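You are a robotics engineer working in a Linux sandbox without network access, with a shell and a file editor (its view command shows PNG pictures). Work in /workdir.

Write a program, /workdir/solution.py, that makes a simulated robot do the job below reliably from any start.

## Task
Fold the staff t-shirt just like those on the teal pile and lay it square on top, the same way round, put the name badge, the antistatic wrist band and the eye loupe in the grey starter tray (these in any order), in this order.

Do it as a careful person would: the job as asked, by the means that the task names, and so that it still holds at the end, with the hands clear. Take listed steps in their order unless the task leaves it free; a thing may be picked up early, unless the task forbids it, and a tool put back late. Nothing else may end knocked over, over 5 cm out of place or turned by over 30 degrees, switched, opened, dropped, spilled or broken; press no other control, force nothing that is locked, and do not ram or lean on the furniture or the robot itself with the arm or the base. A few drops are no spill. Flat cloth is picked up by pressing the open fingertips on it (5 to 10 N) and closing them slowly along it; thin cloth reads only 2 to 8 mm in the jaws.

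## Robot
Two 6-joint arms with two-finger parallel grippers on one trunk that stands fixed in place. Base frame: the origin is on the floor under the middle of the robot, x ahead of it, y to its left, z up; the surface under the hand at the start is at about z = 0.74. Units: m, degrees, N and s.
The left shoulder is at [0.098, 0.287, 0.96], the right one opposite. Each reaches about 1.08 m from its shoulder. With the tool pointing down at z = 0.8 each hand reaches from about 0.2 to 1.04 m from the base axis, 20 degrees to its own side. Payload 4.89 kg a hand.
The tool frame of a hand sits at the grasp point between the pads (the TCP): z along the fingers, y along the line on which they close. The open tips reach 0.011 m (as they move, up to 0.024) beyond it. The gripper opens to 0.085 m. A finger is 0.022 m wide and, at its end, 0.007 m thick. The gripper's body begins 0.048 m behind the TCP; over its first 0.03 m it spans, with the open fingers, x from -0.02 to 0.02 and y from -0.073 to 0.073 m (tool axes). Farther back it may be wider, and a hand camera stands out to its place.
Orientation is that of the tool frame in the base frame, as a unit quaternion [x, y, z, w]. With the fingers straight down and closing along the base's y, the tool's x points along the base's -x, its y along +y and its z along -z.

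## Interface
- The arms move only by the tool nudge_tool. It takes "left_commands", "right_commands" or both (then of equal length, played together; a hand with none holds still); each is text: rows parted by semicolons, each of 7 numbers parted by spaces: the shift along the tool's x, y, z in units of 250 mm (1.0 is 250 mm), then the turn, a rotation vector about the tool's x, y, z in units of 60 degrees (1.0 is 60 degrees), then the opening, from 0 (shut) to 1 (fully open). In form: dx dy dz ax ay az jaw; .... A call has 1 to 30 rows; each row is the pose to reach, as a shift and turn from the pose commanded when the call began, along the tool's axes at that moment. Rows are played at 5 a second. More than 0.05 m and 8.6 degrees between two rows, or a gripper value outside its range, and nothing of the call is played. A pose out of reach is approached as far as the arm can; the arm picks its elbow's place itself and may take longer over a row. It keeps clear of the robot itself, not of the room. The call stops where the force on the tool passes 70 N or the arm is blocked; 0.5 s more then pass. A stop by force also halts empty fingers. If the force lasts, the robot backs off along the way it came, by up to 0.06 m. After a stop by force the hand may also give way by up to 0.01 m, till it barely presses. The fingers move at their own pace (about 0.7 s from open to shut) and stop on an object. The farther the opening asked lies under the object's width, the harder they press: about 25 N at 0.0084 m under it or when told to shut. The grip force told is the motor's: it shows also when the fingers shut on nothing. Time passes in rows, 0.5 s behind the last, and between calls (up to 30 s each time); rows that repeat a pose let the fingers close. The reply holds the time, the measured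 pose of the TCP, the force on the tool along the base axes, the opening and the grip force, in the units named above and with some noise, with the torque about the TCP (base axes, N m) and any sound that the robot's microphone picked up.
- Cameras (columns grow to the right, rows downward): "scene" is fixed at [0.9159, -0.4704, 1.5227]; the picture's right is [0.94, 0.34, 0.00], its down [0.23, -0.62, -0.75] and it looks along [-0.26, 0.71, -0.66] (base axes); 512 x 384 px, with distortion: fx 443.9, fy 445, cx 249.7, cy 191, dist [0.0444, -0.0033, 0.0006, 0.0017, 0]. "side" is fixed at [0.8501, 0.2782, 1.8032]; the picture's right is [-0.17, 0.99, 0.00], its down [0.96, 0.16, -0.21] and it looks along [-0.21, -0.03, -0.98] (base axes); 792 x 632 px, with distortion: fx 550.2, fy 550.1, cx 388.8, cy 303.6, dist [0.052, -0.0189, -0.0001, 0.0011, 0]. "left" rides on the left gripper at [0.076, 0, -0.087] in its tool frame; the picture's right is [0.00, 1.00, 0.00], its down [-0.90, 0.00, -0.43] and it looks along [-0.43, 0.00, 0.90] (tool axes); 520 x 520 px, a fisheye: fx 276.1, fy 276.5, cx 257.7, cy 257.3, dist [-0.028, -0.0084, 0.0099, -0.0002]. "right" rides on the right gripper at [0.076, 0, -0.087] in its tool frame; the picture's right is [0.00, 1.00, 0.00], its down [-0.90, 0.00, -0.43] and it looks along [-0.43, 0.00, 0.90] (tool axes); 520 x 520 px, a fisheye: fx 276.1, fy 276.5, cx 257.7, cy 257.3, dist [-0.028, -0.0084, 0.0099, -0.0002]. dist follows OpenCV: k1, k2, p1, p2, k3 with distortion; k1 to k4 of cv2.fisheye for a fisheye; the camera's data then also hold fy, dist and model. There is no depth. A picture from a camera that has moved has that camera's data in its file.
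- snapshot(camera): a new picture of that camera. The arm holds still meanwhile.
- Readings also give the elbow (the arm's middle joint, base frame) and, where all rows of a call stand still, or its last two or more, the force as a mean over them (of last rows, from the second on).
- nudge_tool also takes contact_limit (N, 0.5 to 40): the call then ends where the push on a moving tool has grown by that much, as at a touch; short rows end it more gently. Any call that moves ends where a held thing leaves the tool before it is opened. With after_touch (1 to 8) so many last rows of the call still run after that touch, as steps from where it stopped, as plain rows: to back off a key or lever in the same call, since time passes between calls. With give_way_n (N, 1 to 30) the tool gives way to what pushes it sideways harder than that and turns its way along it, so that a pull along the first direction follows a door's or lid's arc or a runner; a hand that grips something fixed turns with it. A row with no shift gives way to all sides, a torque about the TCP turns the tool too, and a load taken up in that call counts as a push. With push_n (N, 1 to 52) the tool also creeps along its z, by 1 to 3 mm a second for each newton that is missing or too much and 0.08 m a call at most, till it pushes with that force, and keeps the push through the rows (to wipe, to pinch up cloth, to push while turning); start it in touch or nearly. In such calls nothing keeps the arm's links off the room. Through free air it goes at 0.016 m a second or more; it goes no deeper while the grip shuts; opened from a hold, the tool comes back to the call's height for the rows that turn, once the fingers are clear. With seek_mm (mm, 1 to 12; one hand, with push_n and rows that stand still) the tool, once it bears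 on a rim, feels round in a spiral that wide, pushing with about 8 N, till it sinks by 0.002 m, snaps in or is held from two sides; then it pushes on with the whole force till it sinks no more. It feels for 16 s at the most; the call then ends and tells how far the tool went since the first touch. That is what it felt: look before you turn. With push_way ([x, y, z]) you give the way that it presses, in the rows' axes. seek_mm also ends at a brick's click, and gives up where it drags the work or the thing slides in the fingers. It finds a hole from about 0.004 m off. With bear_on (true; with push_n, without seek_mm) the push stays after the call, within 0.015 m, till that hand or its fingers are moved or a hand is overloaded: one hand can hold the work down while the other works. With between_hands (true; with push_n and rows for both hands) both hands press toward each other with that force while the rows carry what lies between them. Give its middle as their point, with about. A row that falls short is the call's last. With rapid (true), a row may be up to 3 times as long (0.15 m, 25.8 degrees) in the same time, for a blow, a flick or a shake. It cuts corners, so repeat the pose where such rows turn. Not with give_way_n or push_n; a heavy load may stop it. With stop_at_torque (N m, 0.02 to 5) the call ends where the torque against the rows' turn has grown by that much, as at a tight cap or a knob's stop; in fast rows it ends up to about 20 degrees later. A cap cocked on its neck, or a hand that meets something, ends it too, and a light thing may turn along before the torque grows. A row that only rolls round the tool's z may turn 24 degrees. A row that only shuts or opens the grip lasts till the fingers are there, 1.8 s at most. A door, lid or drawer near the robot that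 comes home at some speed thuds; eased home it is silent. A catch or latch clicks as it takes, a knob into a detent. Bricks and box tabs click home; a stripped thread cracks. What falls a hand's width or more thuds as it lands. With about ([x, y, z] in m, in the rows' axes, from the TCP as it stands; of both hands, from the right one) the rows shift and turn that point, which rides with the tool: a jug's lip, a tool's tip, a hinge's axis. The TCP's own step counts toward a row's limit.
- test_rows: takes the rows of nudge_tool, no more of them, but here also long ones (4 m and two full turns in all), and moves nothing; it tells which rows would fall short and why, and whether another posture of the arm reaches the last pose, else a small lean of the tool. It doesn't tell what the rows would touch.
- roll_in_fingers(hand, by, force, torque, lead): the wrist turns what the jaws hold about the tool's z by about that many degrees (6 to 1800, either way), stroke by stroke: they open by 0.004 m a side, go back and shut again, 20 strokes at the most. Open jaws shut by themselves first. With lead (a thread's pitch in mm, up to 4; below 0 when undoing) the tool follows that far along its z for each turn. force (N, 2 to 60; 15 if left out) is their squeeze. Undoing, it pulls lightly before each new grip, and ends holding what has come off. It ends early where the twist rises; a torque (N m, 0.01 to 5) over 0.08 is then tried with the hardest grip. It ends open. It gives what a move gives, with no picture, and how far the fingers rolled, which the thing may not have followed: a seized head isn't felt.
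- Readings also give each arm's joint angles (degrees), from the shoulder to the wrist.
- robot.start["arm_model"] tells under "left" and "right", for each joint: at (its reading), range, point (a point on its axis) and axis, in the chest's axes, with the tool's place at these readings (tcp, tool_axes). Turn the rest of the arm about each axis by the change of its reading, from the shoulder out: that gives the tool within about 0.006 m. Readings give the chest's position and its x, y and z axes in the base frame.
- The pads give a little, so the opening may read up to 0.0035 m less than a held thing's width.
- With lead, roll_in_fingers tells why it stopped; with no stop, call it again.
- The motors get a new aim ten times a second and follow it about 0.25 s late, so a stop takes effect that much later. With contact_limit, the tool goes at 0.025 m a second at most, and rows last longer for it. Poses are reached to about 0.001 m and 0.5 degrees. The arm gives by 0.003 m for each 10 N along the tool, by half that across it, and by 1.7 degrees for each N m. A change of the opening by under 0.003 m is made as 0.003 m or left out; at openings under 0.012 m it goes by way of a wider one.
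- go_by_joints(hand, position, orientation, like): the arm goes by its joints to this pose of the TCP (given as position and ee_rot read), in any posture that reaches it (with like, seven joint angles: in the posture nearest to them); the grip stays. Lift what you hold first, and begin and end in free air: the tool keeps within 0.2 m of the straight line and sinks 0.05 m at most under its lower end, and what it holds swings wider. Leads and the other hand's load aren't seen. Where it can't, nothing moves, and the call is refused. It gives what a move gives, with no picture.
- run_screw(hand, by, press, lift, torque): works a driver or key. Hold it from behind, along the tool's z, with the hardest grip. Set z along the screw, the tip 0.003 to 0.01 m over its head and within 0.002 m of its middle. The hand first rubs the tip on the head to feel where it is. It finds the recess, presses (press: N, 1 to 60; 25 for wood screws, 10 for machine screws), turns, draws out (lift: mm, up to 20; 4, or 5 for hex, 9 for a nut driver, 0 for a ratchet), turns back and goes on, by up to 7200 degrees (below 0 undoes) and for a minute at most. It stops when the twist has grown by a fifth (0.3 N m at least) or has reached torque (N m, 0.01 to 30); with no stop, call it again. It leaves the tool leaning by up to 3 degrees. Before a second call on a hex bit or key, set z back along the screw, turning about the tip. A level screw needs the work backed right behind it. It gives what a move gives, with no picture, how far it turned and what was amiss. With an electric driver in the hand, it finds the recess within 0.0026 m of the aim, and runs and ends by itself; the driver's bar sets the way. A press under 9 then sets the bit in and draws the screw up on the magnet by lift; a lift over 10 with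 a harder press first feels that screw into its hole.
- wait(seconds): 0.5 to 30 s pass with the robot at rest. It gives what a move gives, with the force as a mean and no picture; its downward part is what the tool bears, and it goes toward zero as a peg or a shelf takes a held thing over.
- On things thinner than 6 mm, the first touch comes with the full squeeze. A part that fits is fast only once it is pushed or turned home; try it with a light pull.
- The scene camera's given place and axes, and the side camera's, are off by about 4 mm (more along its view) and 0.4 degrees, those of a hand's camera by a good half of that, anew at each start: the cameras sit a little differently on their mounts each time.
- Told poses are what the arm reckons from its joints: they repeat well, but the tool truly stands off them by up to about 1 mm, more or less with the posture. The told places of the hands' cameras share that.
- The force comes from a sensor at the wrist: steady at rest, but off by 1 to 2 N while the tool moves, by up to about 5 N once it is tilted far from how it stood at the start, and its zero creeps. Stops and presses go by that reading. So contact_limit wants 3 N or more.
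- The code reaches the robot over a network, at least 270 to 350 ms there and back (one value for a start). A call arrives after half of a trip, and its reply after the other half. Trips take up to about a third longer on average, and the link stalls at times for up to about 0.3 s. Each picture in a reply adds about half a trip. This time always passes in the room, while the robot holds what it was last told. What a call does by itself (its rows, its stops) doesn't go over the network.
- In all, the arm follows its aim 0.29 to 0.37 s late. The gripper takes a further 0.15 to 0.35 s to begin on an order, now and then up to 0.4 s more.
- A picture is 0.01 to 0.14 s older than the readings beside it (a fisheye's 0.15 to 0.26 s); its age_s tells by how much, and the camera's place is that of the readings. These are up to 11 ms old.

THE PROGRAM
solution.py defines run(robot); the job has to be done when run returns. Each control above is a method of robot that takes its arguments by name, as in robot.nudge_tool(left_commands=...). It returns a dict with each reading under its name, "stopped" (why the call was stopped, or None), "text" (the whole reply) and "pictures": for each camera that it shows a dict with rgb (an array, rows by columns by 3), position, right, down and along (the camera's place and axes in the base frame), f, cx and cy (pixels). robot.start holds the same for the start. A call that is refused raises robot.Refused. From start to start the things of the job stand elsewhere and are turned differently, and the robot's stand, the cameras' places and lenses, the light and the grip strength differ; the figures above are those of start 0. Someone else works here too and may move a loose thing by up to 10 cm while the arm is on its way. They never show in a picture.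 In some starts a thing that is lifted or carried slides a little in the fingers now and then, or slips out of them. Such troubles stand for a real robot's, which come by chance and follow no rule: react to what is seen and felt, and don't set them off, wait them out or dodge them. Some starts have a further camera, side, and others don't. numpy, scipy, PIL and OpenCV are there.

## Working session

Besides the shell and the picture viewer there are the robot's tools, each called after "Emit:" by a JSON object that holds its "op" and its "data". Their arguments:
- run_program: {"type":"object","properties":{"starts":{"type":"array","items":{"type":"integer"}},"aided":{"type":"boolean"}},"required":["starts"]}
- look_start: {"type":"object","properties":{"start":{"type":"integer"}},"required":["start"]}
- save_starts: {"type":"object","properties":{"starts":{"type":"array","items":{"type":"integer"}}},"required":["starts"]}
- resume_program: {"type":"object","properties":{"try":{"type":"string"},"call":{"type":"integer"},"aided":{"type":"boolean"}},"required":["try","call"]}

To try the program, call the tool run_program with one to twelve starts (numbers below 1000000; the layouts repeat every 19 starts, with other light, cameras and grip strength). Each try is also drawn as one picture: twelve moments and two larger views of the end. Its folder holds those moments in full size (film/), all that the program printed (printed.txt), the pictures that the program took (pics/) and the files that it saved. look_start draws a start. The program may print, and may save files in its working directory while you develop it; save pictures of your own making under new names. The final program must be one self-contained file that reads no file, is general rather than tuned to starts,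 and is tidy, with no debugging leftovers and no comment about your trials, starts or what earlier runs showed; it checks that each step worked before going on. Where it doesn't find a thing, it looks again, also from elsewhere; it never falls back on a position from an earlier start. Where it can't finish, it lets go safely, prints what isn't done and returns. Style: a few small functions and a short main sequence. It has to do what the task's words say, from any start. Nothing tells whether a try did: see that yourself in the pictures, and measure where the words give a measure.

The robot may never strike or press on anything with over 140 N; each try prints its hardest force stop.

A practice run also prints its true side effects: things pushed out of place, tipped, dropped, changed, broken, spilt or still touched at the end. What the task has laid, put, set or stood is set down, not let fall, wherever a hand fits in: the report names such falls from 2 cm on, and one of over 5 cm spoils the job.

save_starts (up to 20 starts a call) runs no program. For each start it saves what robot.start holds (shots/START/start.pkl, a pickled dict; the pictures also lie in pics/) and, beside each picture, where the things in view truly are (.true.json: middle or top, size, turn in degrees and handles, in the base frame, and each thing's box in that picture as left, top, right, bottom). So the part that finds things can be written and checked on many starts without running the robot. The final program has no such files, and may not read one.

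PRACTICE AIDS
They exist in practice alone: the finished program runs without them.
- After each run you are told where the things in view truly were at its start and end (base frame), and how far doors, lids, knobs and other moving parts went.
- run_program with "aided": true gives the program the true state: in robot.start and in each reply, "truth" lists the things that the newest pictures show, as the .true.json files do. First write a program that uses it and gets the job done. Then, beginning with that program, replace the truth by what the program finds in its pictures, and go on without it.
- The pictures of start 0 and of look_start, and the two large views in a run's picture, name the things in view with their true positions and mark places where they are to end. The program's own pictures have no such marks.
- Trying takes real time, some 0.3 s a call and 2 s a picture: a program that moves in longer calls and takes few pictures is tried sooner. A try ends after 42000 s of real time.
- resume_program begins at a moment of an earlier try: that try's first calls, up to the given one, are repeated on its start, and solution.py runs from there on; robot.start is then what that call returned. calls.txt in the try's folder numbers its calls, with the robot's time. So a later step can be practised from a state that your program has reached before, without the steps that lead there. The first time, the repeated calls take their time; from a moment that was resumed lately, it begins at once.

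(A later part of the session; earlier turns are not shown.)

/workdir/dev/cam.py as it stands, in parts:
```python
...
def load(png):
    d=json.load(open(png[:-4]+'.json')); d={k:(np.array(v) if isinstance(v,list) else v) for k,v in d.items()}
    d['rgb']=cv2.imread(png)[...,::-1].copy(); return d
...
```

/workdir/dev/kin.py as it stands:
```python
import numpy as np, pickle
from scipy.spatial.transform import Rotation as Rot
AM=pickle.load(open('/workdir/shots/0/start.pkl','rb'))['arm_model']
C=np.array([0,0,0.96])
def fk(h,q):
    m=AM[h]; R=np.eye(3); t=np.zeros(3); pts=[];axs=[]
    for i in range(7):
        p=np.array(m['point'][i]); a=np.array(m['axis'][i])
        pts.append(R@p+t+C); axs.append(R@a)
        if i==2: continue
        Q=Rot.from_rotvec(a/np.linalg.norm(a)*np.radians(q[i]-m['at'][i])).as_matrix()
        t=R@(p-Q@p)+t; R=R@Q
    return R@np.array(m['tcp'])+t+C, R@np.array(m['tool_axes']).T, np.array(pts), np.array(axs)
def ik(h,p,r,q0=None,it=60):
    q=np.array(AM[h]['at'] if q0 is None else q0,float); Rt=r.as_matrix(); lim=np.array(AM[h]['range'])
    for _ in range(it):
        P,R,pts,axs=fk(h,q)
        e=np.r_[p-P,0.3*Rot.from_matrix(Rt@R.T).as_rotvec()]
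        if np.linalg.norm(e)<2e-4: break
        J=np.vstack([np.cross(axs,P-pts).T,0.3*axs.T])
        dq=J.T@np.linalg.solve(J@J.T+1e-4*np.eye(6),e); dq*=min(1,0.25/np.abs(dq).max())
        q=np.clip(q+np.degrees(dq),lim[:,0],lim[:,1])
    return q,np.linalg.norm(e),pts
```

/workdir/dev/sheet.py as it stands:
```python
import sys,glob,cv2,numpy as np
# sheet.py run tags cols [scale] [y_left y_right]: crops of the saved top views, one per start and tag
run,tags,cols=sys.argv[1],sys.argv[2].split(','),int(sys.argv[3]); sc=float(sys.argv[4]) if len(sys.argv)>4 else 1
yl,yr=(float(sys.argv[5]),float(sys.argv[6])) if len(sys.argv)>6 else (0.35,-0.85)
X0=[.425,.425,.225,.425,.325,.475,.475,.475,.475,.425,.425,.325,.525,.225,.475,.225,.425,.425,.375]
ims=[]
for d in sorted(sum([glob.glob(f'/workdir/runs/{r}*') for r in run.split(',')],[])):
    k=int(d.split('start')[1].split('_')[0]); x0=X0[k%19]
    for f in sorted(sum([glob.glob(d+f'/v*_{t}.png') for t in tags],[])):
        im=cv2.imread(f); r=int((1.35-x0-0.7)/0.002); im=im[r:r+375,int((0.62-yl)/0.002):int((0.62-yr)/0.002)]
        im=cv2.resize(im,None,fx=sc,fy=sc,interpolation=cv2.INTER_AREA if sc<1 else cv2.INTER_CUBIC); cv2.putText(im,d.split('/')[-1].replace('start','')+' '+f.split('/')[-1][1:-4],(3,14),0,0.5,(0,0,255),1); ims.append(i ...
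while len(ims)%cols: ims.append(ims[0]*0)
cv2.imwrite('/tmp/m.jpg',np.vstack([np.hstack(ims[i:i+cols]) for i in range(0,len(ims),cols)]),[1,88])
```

```bash
cd /workdir; tail -45 runs/005_start0/solution.py | cut -c1-190; cat runs/005_start0/printed.txt | tail -12 | cut -c1-200
```

```text
                g = list(leg.get(h, ())) + [None] * 3
                new[h] = tuple(c if v is None else v for c, v in zip(cur[h], g))
                n = max(n, int(np.ceil(np.linalg.norm(new[h][0] - cur[h][0]) / leg.get('step', step))), int(np.ceil(np.degrees((cur[h][1].inv() * new[h][1]).magnitude()) / turn)))
            for h in hands:
                sl = Slerp([0, 1], Rot.concatenate([cur[h][1], new[h][1]]))
                paths[h] += [(cur[h][0] + (new[h][0] - cur[h][0]) * t, sl(t), new[h][2]) for t in np.arange(1, n + 1) / n]
                cur[h] = (np.array(new[h][0], float), *new[h][1:])
        for h in hands: paths[h] += [cur[h]] * hold
        return s.play(paths, **opts)
    def snap(s, cam):
        return s.r.snapshot(camera=cam)['pictures'][cam]
    def tell(s, tag=''):
        L = s.last
        log(tag, 't=%.1f real=%.0f' % (L['time_s'], time.time() - s.T), *['%s p=%s f=%s w=%.4f' % (h[0], L[h + '_position'], L[h + '_ft_force'], L[h + '_grip_width']) for h in ('left', 'righ
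        t = s.truth()
        if t: log('    own', t['own_corners'], 'neck', t['neck'], 'open', t['lies_open'], 'top', t['top_z'])
    def truth(s):
        for t in s.last.get('truth') or []:
            if 'own_corners' in t: return t
    def pinch(s, h, xy, r, opening=0.5, z=0.74, push=7):
        s.go({h: ([xy[0], xy[1], z + 0.12], r, opening)}, {h: ([xy[0], xy[1], z + 0.03],)})
        p = s.pos(h)
        s.play({h: [(p, s.rot(h), j) for j in [opening] * 3 + list(np.linspace(opening, 0, 4))[1:] + [0]]}, push_n=push); s.tell('pinched')
def run(robot):
    g = Rig(robot)
    x0 = {0.64:0.425,0.467:0.225,0.754:0.525,0.553:0.325}[g.truth()['centre'][0]]
    own = lambda i: np.array(g.truth()['own_corners'][i])
    def both(l, r, tl, tr, yl=0, yr=0): return dict(left=(l, lean('left', l, tl, yl)), right=(r, lean('right', r, tr, yr)))
    g.pinch('right', own(2), down(45))
    xs = min(x0 + 0.25, 0.66)
    a = [xs, -0.02, 1.53]; b = [xs, -0.42, 1.1]
    g.go(dict(right=([xs-0.05, -0.15, 1.1], down(30))), dict(right=(a, lean('right', a, 75, 30)), left=([0.45,0.3,1.1],)), hold=3); g.tell('hung'); g.snap('scene')
    g.go(dict(right=(b, lean('right', b, 20, 10)), left=([xs-0.05,0.05,1.05],down(-10)))); g.tell('trailed'); g.snap('left')
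    g.pinch('left', own(0)+[0,-0.01,0] if not QUIET else [xs,-0.03], down(-60))
    xs = min(x0 + 0.45, 0.85); xs0=xs
    g.go(dict(left=(g.pos('left')+[0,0,0.25],)), both([xs, 0.17, 1.25], [xs, -0.5, 1.25], 45, 45, -40, 20), hold=3); g.tell('diagonal'); g.snap('scene'); g.snap('left'); g.snap('right')
    g.go(both([xs, 0.15, 1.15], [xs, -0.5, 1.15], 45, 45, -40, 20), both([xs-0.38, 0.13, 0.8], [xs-0.38, -0.5, 0.85], 0, 0, -40, 20)); g.tell('laid')
    g.go(dict(left=(None,None,0.5),rows=3),dict(left=([xs-0.38,0.1,1.0],None,1)),dict(left=([xs-0.2,-0.1,1.15],down(-20)))); g.snap('left'); g.tell('looked')
    p=own(3) if not QUIET else [xs-0.05,-0.1]; far=np.hypot(*(p[:2]-BASE["left"])); g.pinch("left", p, lean("left",p,np.clip((far-0.84)*300,0,40),np.degrees(np.arctan2(p[1]-0.42,p[0]-0.06)))
    l = [xs-0.2, 0.13, 1.38]; r = [xs-0.2, -0.47, 1.38]
    g.go(dict(left=(g.pos('left')+[0,0,0.2],), right=(g.pos('right')+[0,0,0.15],)), both(l, r, 60, 60, -20, 10), hold=3); g.tell('sleeves'); g.snap('scene'); g.snap('left'); g.snap('right')
    xf = min(x0 + 0.6, 0.97)
    g.go(both([xf, 0.13, 1.3], [xf, -0.47, 1.3], 80, 80, -20, 10), hold=2); g.tell('forward')
    g.go(both([xf-0.02, 0.13, 1.2], [xf-0.02, -0.47, 1.2], 70, 70, -20, 10), both([x0+0.1, 0.13, 0.8], [x0+0.1, -0.47, 0.8], 0, 0, -20, 10)); g.tell('flat')
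    g.go(dict(left=(None,None,0.5),right=(None,None,0.5),rows=3), dict(left=([x0+0.1,0.15,1.0],None,1),right=([x0+0.1,-0.47,1.0],None,1)), dict(left=([0.45,0.3,1.1],down(0)),right=([min(x0+0
looked t=46.1 real=487 l p=[0.649, -0.0997, 1.1499] f=[-0.2, 0.4, 0.0] w=0.0848 r p=[0.4701, -0.5019, 0.8492] f=[-0.9, 0.8, 0.5] w=0.0029
    own [[0.45, 0.125, 0.741], [0.762, -0.054, 0.742], [0.464, -0.504, 0.835], [0.884, 0.018, 0.741]] neck [0.785, -0.34, 0.742] open 0.58 top 0.846
pinched t=53.2 real=546 l p=[0.8861, 0.0153, 0.7679] f=[-0.9, -1.7, 7.3] w=0.0016 r p=[0.4699, -0.5018, 0.8495] f=[-0.5, 0.6, -0.2] w=0.0029
    own [[0.45, 0.125, 0.741], [0.762, -0.054, 0.742], [0.464, -0.504, 0.835], [0.877, 0.02, 0.742]] neck [0.785, -0.336, 0.742] open 0.58 top 0.846
sleeves t=58.0 real=585 l p=[0.6503, 0.1285, 1.3759] f=[0.6, -1.3, -0.4] w=0.0016 r p=[0.6506, -0.4702, 1.3805] f=[-2.6, 2.4, 4.9] w=0.0029
    own [[0.643, 0.025, 0.79], [0.688, -0.432, 0.831], [0.66, -0.472, 1.368], [0.656, 0.124, 1.349]] neck [0.689, -0.194, 1.166] open 0.14 top 1.393
forward t=62.6 real=619 l p=[0.9699, 0.1302, 1.3002] f=[0.5, -1.4, 0.9] w=0.0016 r p=[0.9697, -0.4701, 1.2998] f=[-4.6, 3.9, 5.8] w=0.0029
    own [[0.929, 0.013, 0.742], [1.029, -0.433, 0.762], [0.984, -0.472, 1.292], [0.986, 0.126, 1.277]] neck [1.001, -0.193, 1.099] open 0.15 top 1.32
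flat t=66.9 real=655 l p=[0.5263, 0.1308, 0.7989] f=[0.3, -0.1, -0.1] w=0.0016 r p=[0.5251, -0.4714, 0.8008] f=[-0.3, 1.0, -0.5] w=0.0029
    own [[0.888, 0.022, 0.742], [0.985, -0.405, 0.742], [0.519, -0.472, 0.786], [0.508, 0.138, 0.779]] neck [0.694, -0.179, 0.757] open 0.65 top 0.798
end t=72.1 real=673 l p=[0.4497, 0.3004, 1.0994] f=[0.1, 0.1, 0.6] w=0.0848 r p=[0.6809, -0.1709, 1.2198] f=[-0.5, -0.3, -0.8] w=0.0848
    own [[0.888, 0.021, 0.742], [0.985, -0.405, 0.742], [0.531, -0.496, 0.741], [0.523, 0.144, 0.755]] neck [0.694, -0.179, 0.757] open 0.66 top 0.777
```

```bash
cd /workdir; sed -n '/^def fold_over/,/^def lay_on_pile/p' runs/008_start0/solution.py; for d in runs/008*; do echo $d $(grep -v 'truly\|^V' $d/printed.txt | tail -n +4 | grep -v diagonal | tr '\n' ' ' | cut -c1-330); done; python3 dev/sheet.py 008_start11,008_start31,008_start47,008_start5_,008_start22,008_start50 strip 3 1.25 0.3 -0.55
```

```text
def fold_over(arms, pile, goals, height):
    """Carry pinched cloth up over its crease and down to the goals, and leave it there."""
    up, down = {}, {}
    for hand, goal in goals.items():
        start = arms.place(hand)[:2]
        up[hand] = dict(at=above((start + goal) / 2, 0.005 + np.linalg.norm(goal - start) / 2))
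        down[hand] = dict(at=above(goal, height + pile.ground(goal)))
    arms.go({**up, 'step': 0.03}, {**down, 'step': 0.03})
    arms.check(*goals)
    arms.let_go(*goals)


def lay_on_pile(arms, pile, size, inset):
runs/008_start0 slant 22 span 0.242
runs/008_start11 slant 12 span 0.248
runs/008_start21
runs/008_start22 slant 22 span 0.251
runs/008_start31 slant 32 span 0.259
runs/008_start47
runs/008_start5 slant 26 span 0.262
runs/008_start50 slant 34 span 0.248
runs/008_start56 slant 2 span 0.241
runs/008_start57 slant 22 span 0.247
runs/008_start62
runs/008_start72 slant 0 span 0.263 FAILED Refused('row 1 steps farther than a row can; nothing moved') [580, 570, 471, 190, 161, 68, 54]
```

View /tmp/m.jpg

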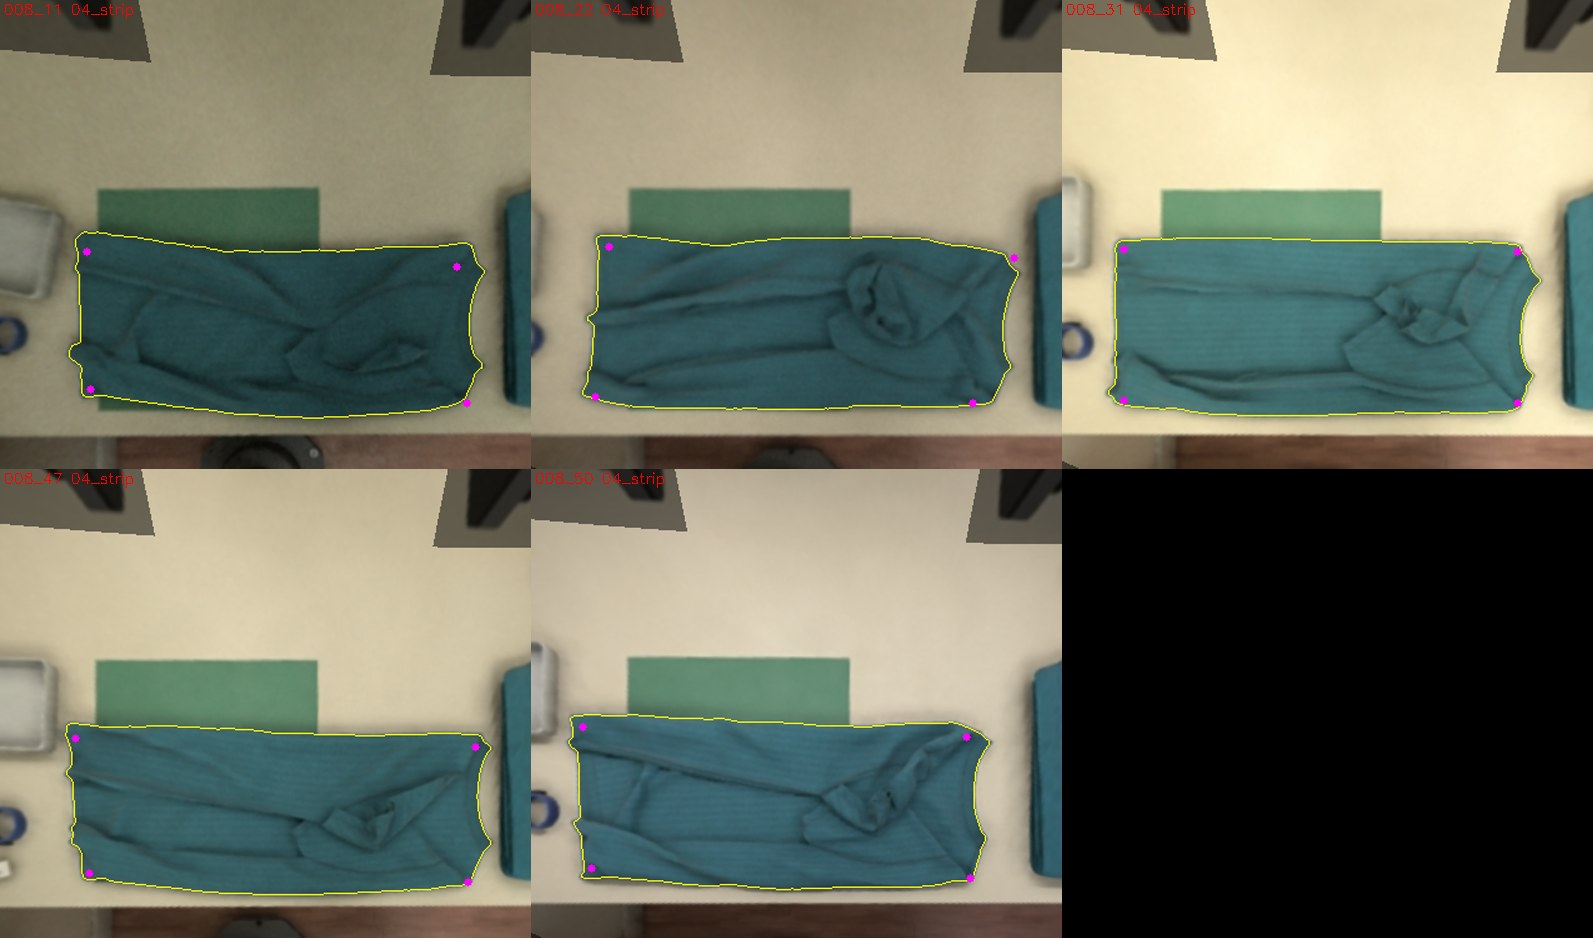

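```bash
cd /workdir; for d in runs/008*; do echo ${d#runs/008_} $(grep 'crease\|strip\|packet' $d/printed.txt | sed 's/.*crease/crease/' | tr '\n' ' ' | tr -d '[],' | cut -c1-330); done; cat dev/mock.py dev/paths.py; python3 dev/sheet.py 008_start11,008_start31,008_start56,008_start57,008_start0,008_start5 packet,done 6 0.85 -0.05 -0.85
```

```text
start0 crease -0.156 -0.165 strip -0.15 -0.156 0.118 0.119 0.697 0.698 packet -0.142 -0.164 0.125 0.116 0.343 0.352
start11 crease -0.165 -0.11 strip -0.16 -0.103 0.106 0.157 0.681 0.675 packet -0.148 -0.175 0.12 0.104 0.332 0.353
start21
start22 crease -0.134 -0.216 strip -0.125 -0.225 0.151 0.054 0.678 0.7 packet -0.122 -0.137 0.146 0.153 0.336 0.328
start31 crease -0.136 -0.136 strip -0.136 -0.136 0.138 0.145 0.693 0.693 packet -0.138 -0.159 0.136 0.136 0.334 0.345
start47 crease -0.165 -0.144 strip -0.167 -0.14 0.085 0.117 0.687 0.703
start5 crease -0.155 -0.137 strip -0.154 -0.129 0.122 0.147 0.685 0.687 packet -0.145 -0.171 0.13 0.129 0.337 0.346
start50 crease -0.155 -0.124 strip -0.16 -0.12 0.097 0.145 0.686 0.689 packet -0.152 -0.18 0.11 0.101 0.332 0.353
start56 crease -0.148 -0.124 strip -0.157 -0.119 0.092 0.135 0.708 0.697 packet -0.165 -0.168 0.104 0.112 0.351 0.346
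start57 crease -0.15 -0.138 strip -0.152 -0.137 0.104 0.136 0.703 0.692 packet -0.149 -0.174 0.134 0.108 0.342 0.351
start62
start72 crease -0.154 -0.152 strip -0.157 -0.151 0.1 0.123 0.695 0.689 packet -0.153 -0.187 0.112 0.112 0.346 0.357
"""Kinematic stand-in for the robot: checks reach and room clearance of a program's motions."""
import numpy as np, pickle, json, glob, sys
from scipy.spatial.transform import Rotation as Rot
from kin import fk, ik
X0=[.425,.425,.225,.425,.325,.475,.475,.475,.475,.425,.425,.325,.525,.225,.475,.225,.425,.425,.375]
def segdist(a,b,c,d):
    t=np.linspace(0,1,8)[:,None]; return np.linalg.norm((a+(b-a)*t)[:,None]-(c+(d-c)*t)[None],axis=-1).min()
class Mock:
    class Refused(Exception): pass
    def __init__(s,k,quiet=False):
        s.start=pickle.load(open(f'/workdir/shots/{k}/start.pkl','rb')); s.x0=X0[k%19]; s.wall=0.57+(0.05 if k in(17,18) else 0)
        T={}
        for f in glob.glob(f'/workdir/shots/{k}/pics/*.true.json'):
            for t in json.load(open(f))['things']: T[t['name']]=t
        s.start['truth']=list(T.values())
        s.q={h:np.array(s.start[h+'_joint angles']) for h in('left','right')}; s.jaw={'left':1,'right':1}; s.t=0; s.n=0; s.quiet=quiet
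    def reply(s):
        r=dict(s.start); r['pictures']={}; r['time_s']=s.t; r['text']=''
        for h in s.q:
            P,R,pts,_=fk(h,s.q[h]); r[h+'_position']=P.round(4).tolist(); r[h+'_ee_rot']=Rot.from_matrix(R).as_quat().tolist(); r[h+'_joint angles']=s.q[h].tolist(); r[h+'_grip_width']=max(0.004,0.085*s.jaw[h]); r[h+'_elbow']=pts[3].tolist()
        return r
    def chain(s,h):
        P,R,pts,_=fk(h,s.q[h]); return np.array([pts[3],pts[4],pts[5],pts[6],P-R[:,2]*0.06]),P+R@[0.076,0,-0.087],P
    def nudge_tool(s,left_commands=None,right_commands=None,**kw):
        s.n+=1
        rows={h:np.array([[float(v) for v in r.split()] for r in c.split(';')]) for h,c in(('left',left_commands),('right',right_commands)) if c}
        base={h:fk(h,s.q[h])[:2] for h in rows}; n=len(next(iter(rows.values()))); assert n<=30 and all(len(v)==n for v in rows.values())
        k=3 if kw.get('rapid') else 1
        for h,v in rows.items():
            w=np.vstack([np.zeros(7),v]); assert np.linalg.norm(np.diff(w[:,:3],axis=0),axis=1).max()*0.25<=0.05*k+1e-6,'row too long'
            r=Rot.from_rotvec(w[:,3:6]*60,degrees=True); assert np.degrees((r[:-1].inv()*r[1:]).magnitude()).max()<=8.6*k,'turn too long'
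        bad={}
        def note(key,v,lim):
            if v<lim: bad[key]=min(bad.get(key,9),round(float(v),3))
        for i in range(n):
            for h,v in rows.items():
                P,R=base[h]; p=P+R@(v[i,:3]*0.25); r=Rot.from_matrix(R)*Rot.from_rotvec(v[i,3:6]*60,degrees=True)
                q,e,_=ik(h,p,r,s.q[h],it=25); note(h+' jump',-np.abs(q-s.q[h]).max(),-25*k); s.q[h]=q; s.jaw[h]=v[i,6]; note(h+' reach',-e,-0.003)
                c,cam,P=s.chain(h)
                note(h+' wall',s.wall-c[:,1].max()-0.06,0.01)
                note(h+' table',min([c[j,2]-0.74-0.05 for j in range(4) if c[j,0]>s.x0-0.05]+[cam[2]-0.76 if cam[0]>s.x0-0.02 else 1]),0.005)
                note(h+' shelf',min(np.hypot(max(s.x0+0.5-x,0),max(1.46-z,z-1.54,0))-0.06 for x,y,z in np.vstack([c,P])),0.02)
                note(h+' trunk',min(np.hypot(max(x-0.16,0),max(z-0.96,0.85-z,0))-0.05 for x,y,z in np.vstack([c[1:],P])),0.01)
                note(h+' wrist sing',abs(np.sin(np.radians(q[5]))),0.17)
            a,b=s.chain('left')[0],s.chain('right')[0]
            note('arms',min(segdist(a[u],a[u+1],b[w],b[w+1]) for u in range(4) for w in range(4))-0.12,0.02)
        s.t+=n*0.2+0.9
        if bad and not s.quiet: print('  !! call',s.n,bad,{h:fk(h,s.q[h])[0].round(2).tolist() for h in rows})
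        s.bad=bad
        return s.reply()
    def wait(s,seconds): s.t+=seconds; return s.reply()
    def snapshot(s,camera): s.n+=1; s.t+=0.4; return {'pictures':{camera:s.start['pictures'].get(camera)},'stopped':None}
if __name__=='__main__':
    import os; sys.path.insert(0,'/workdir'); import solution; os.makedirs('/tmp/mock',exist_ok=True); os.chdir('/tmp/mock')
    solution.QUIET=True
    for k in sys.argv[1:]:
        m=Mock(int(k)); print('== start',k,'x0',m.x0); solution.run(m); print('time',round(m.t),'calls',m.n)
import sys,glob,re
R=[eval(l) for f in glob.glob(f'/workdir/runs/{sys.argv[1]}_start*/trace.txt') for l in open(f)]
for r in sorted(R,key=lambda r:(r[1],r[0])):
    if r[2]!='every row is in reach':
        print(r[0],r[1],' | '.join(re.sub(r' would fall short: row|\(\d is at the shoulder\)|; (no|another).*|short by | m and.*| hand','',l) for l in r[2].split('\n'))[:150],r[3],r[4])
print(len(R))
```

View /tmp/m.jpg

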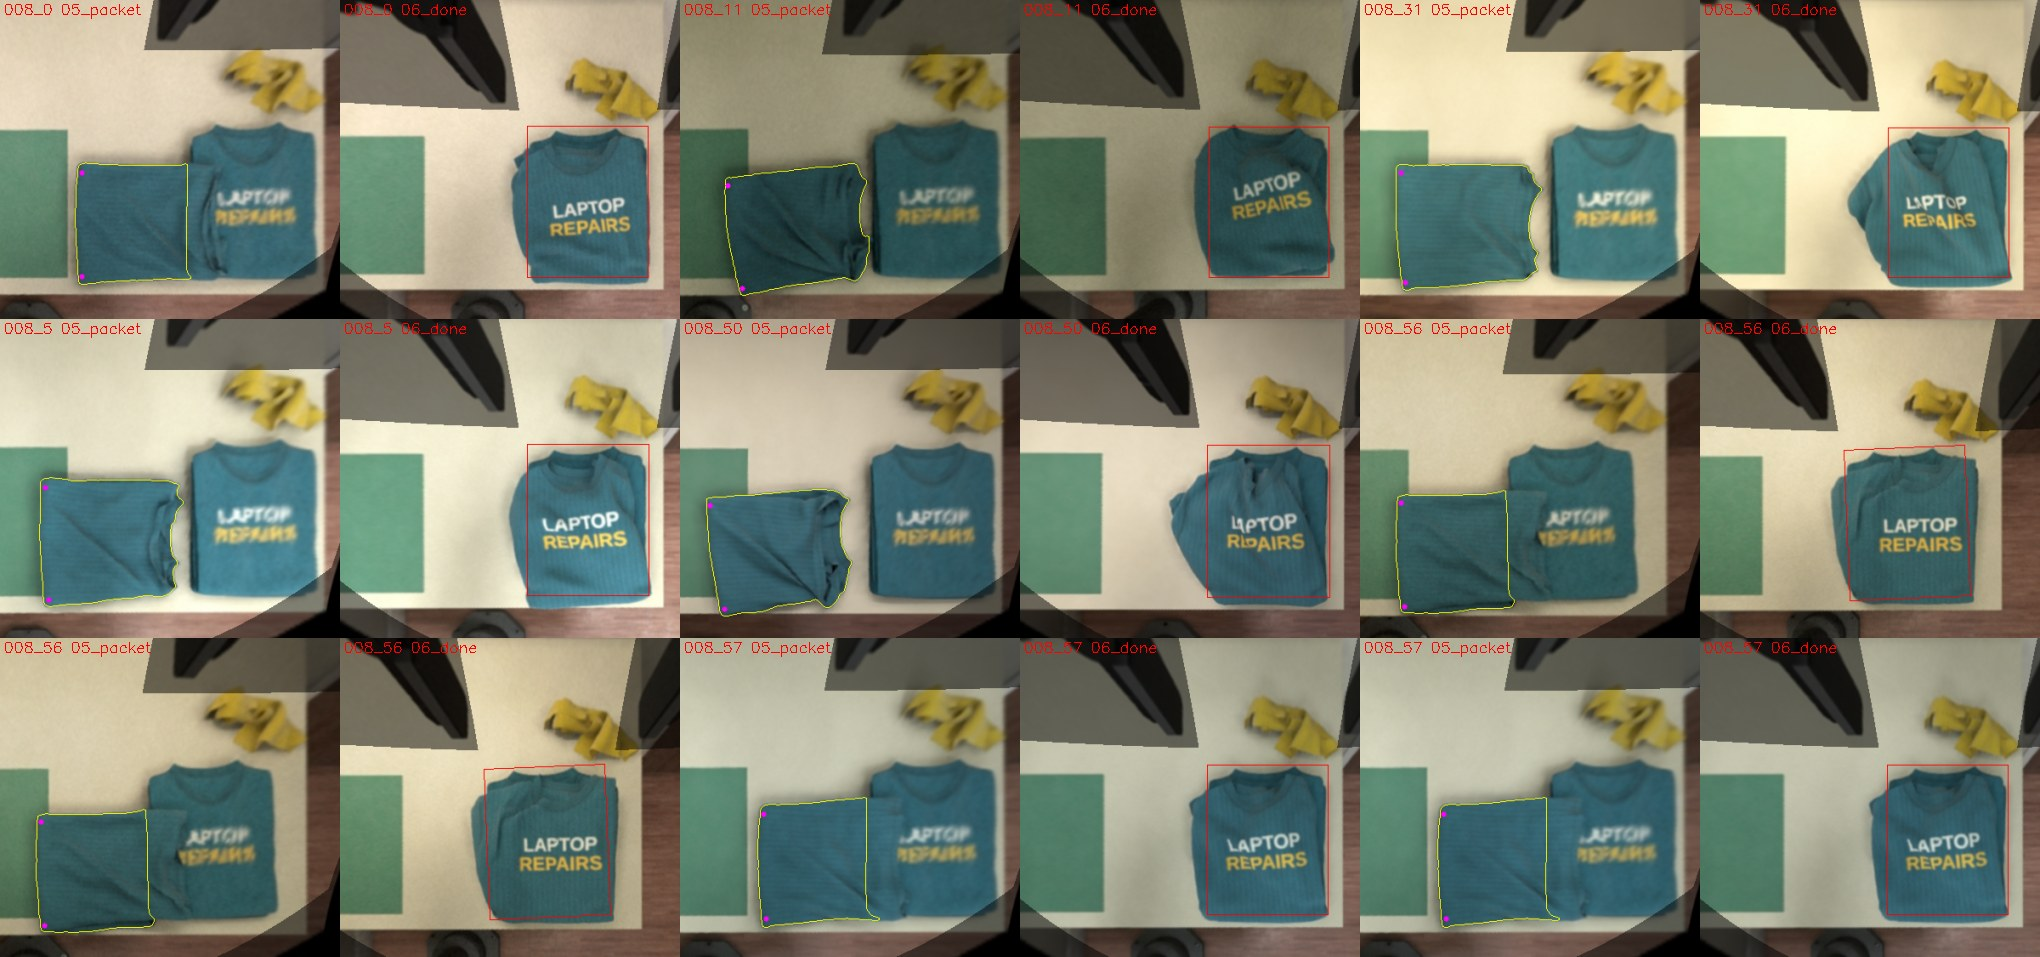

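```bash
cd /workdir; python3 dev/sheet.py 018_start319,018_start327,018_start331 trail,next,heap 7 0.46 0.35 -0.85; python3 - <<'E'
import json,glob
for k in (0,3,4,8,12,15):
    T={}
    for f in glob.glob(f'/workdir/shots/{k}/pics/*.true.json'):
        for t in json.load(open(f))['things']:
            if 'folded' in t['name']: T[str(t['centre'])]=(t.get('size'),t.get('yaw'))
    print(k,T)
E
grep -A1 '^   t' runs/018_start319/trace.txt | grep -A1 'r\[0.4[0-9]*, -0.4[12][0-9]*, 1.1' | cut -c1-170
```

```text
0 {}
3 {}
4 {}
8 {}
12 {}
15 {}
   t=49.3/370 l[0.474, 0.08, 1.044] f[0.1, 0.1, 0.1] w85.2 r[0.486, -0.418, 1.14] f[-0.5, -0.9, 0.5] w3.2  
        own [[0.549, 0.067, 0.75], [0.524, -0.202, 0.753], [0.486, -0.419, 1.121], [0.451, -0.109, 0.746]] neck [0.508, -0.322, 0.799] open 0.21 top 1.134
   t=53.5/440 l[0.535, 0.051, 0.77] f[0.1, -0.3, 0.0] w42.4 r[0.486, -0.418, 1.14] f[-0.7, -0.7, 0.3] w3.2  
        own [[0.548, 0.066, 0.751], [0.524, -0.202, 0.753], [0.486, -0.418, 1.121], [0.451, -0.109, 0.746]] neck [0.508, -0.322, 0.799] open 0.21 top 1.134
   t=57.0/507 l[0.536, 0.051, 0.766] f[0.7, 0.5, 6.4] w4.0 r[0.486, -0.418, 1.14] f[-0.8, -0.7, 0.3] w3.2 {'push_n': 7, 'push_way': [-0.002, 0.004, 1.0]} 
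        own [[0.534, 0.062, 0.75], [0.524, -0.202, 0.752], [0.486, -0.418, 1.121], [0.451, -0.109, 0.745]] neck [0.508, -0.322, 0.799] open 0.2 top 1.135
--
   t=102.2/1120 l[0.475, 0.08, 1.044] f[0.1, 0.0, -0.1] w85.2 r[0.488, -0.42, 1.142] f[-0.7, -0.6, 0.2] w4.0  
        own [[0.454, -0.425, 1.118], [0.473, -0.432, 0.743], [0.463, -0.091, 0.75], [0.463, -0.248, 0.744]] neck [0.492, -0.077, 0.746] open 0.19 top 1.143
--
   t=138.3/1536 l[0.474, 0.081, 1.043] f[0.4, 0.2, -0.1] w85.2 r[0.484, -0.42, 1.141] f[-0.9, -0.8, 0.1] w3.2  
        own [[0.539, -0.071, 0.742], [0.478, -0.132, 0.751], [0.487, -0.471, 0.829], [0.456, -0.314, 0.749]] neck [0.489, -0.422, 1.048] open 0.18 top 1.135
--
   t=171.4/1924 l[0.475, 0.08, 1.043] f[0.1, -0.2, -0.3] w85.2 r[0.486, -0.421, 1.144] f[-0.6, -1.0, -0.6] w4.8  
        own [[0.48, -0.452, 0.964], [0.471, -0.439, 0.912], [0.497, -0.261, 0.741], [0.44, -0.255, 0.744]] neck [0.55, -0.166, 0.742] open 0.17 top 1.145
--
   t=199.2/2245 l[0.473, 0.08, 1.044] f[0.0, -0.1, 0.2] w85.2 r[0.486, -0.419, 1.141] f[-1.3, -0.2, -0.1] w3.2  
        own [[0.44, -0.25, 0.744], [0.484, -0.137, 0.749], [0.558, -0.288, 0.799], [0.512, -0.362, 0.901]] neck [0.48, -0.391, 1.058] open 0.15 top 1.141
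--
   t=231.9/2636 l[0.473, 0.08, 1.045] f[0.0, 0.1, -0.2] w85.2 r[0.486, -0.419, 1.142] f[-1.1, -0.6, 0.5] w3.2  
        own [[0.442, -0.2, 0.774], [0.487, -0.42, 1.115], [0.486, -0.144, 0.778], [0.474, 0.097, 0.747]] neck [0.544, -0.08, 0.746] open 0.24 top 1.131
   t=236.8/2702 l[0.481, 0.084, 0.769] f[-0.1, -0.3, 0.4] w42.4 r[0.487, -0.419, 1.142] f[-0.8, -0.6, -0.2] w3.2  
        own [[0.442, -0.2, 0.774], [0.487, -0.42, 1.115], [0.486, -0.144, 0.778], [0.472, 0.099, 0.743]] neck [0.544, -0.08, 0.746] open 0.24 top 1.131
   t=244.9/2830 l[0.482, 0.083, 0.766] f[0.7, -0.3, 7.0] w4.0 r[0.487, -0.419, 1.142] f[-0.5, -0.7, 0.1] w3.2 {'push_n': 7, 'push_way': [0.0027, -0.003, 1.0]} 
        own [[0.442, -0.2, 0.774], [0.487, -0.42, 1.115], [0.486, -0.144, 0.777], [0.483, 0.095, 0.748]] neck [0.544, -0.079, 0.746] open 0.23 top 1.131
```

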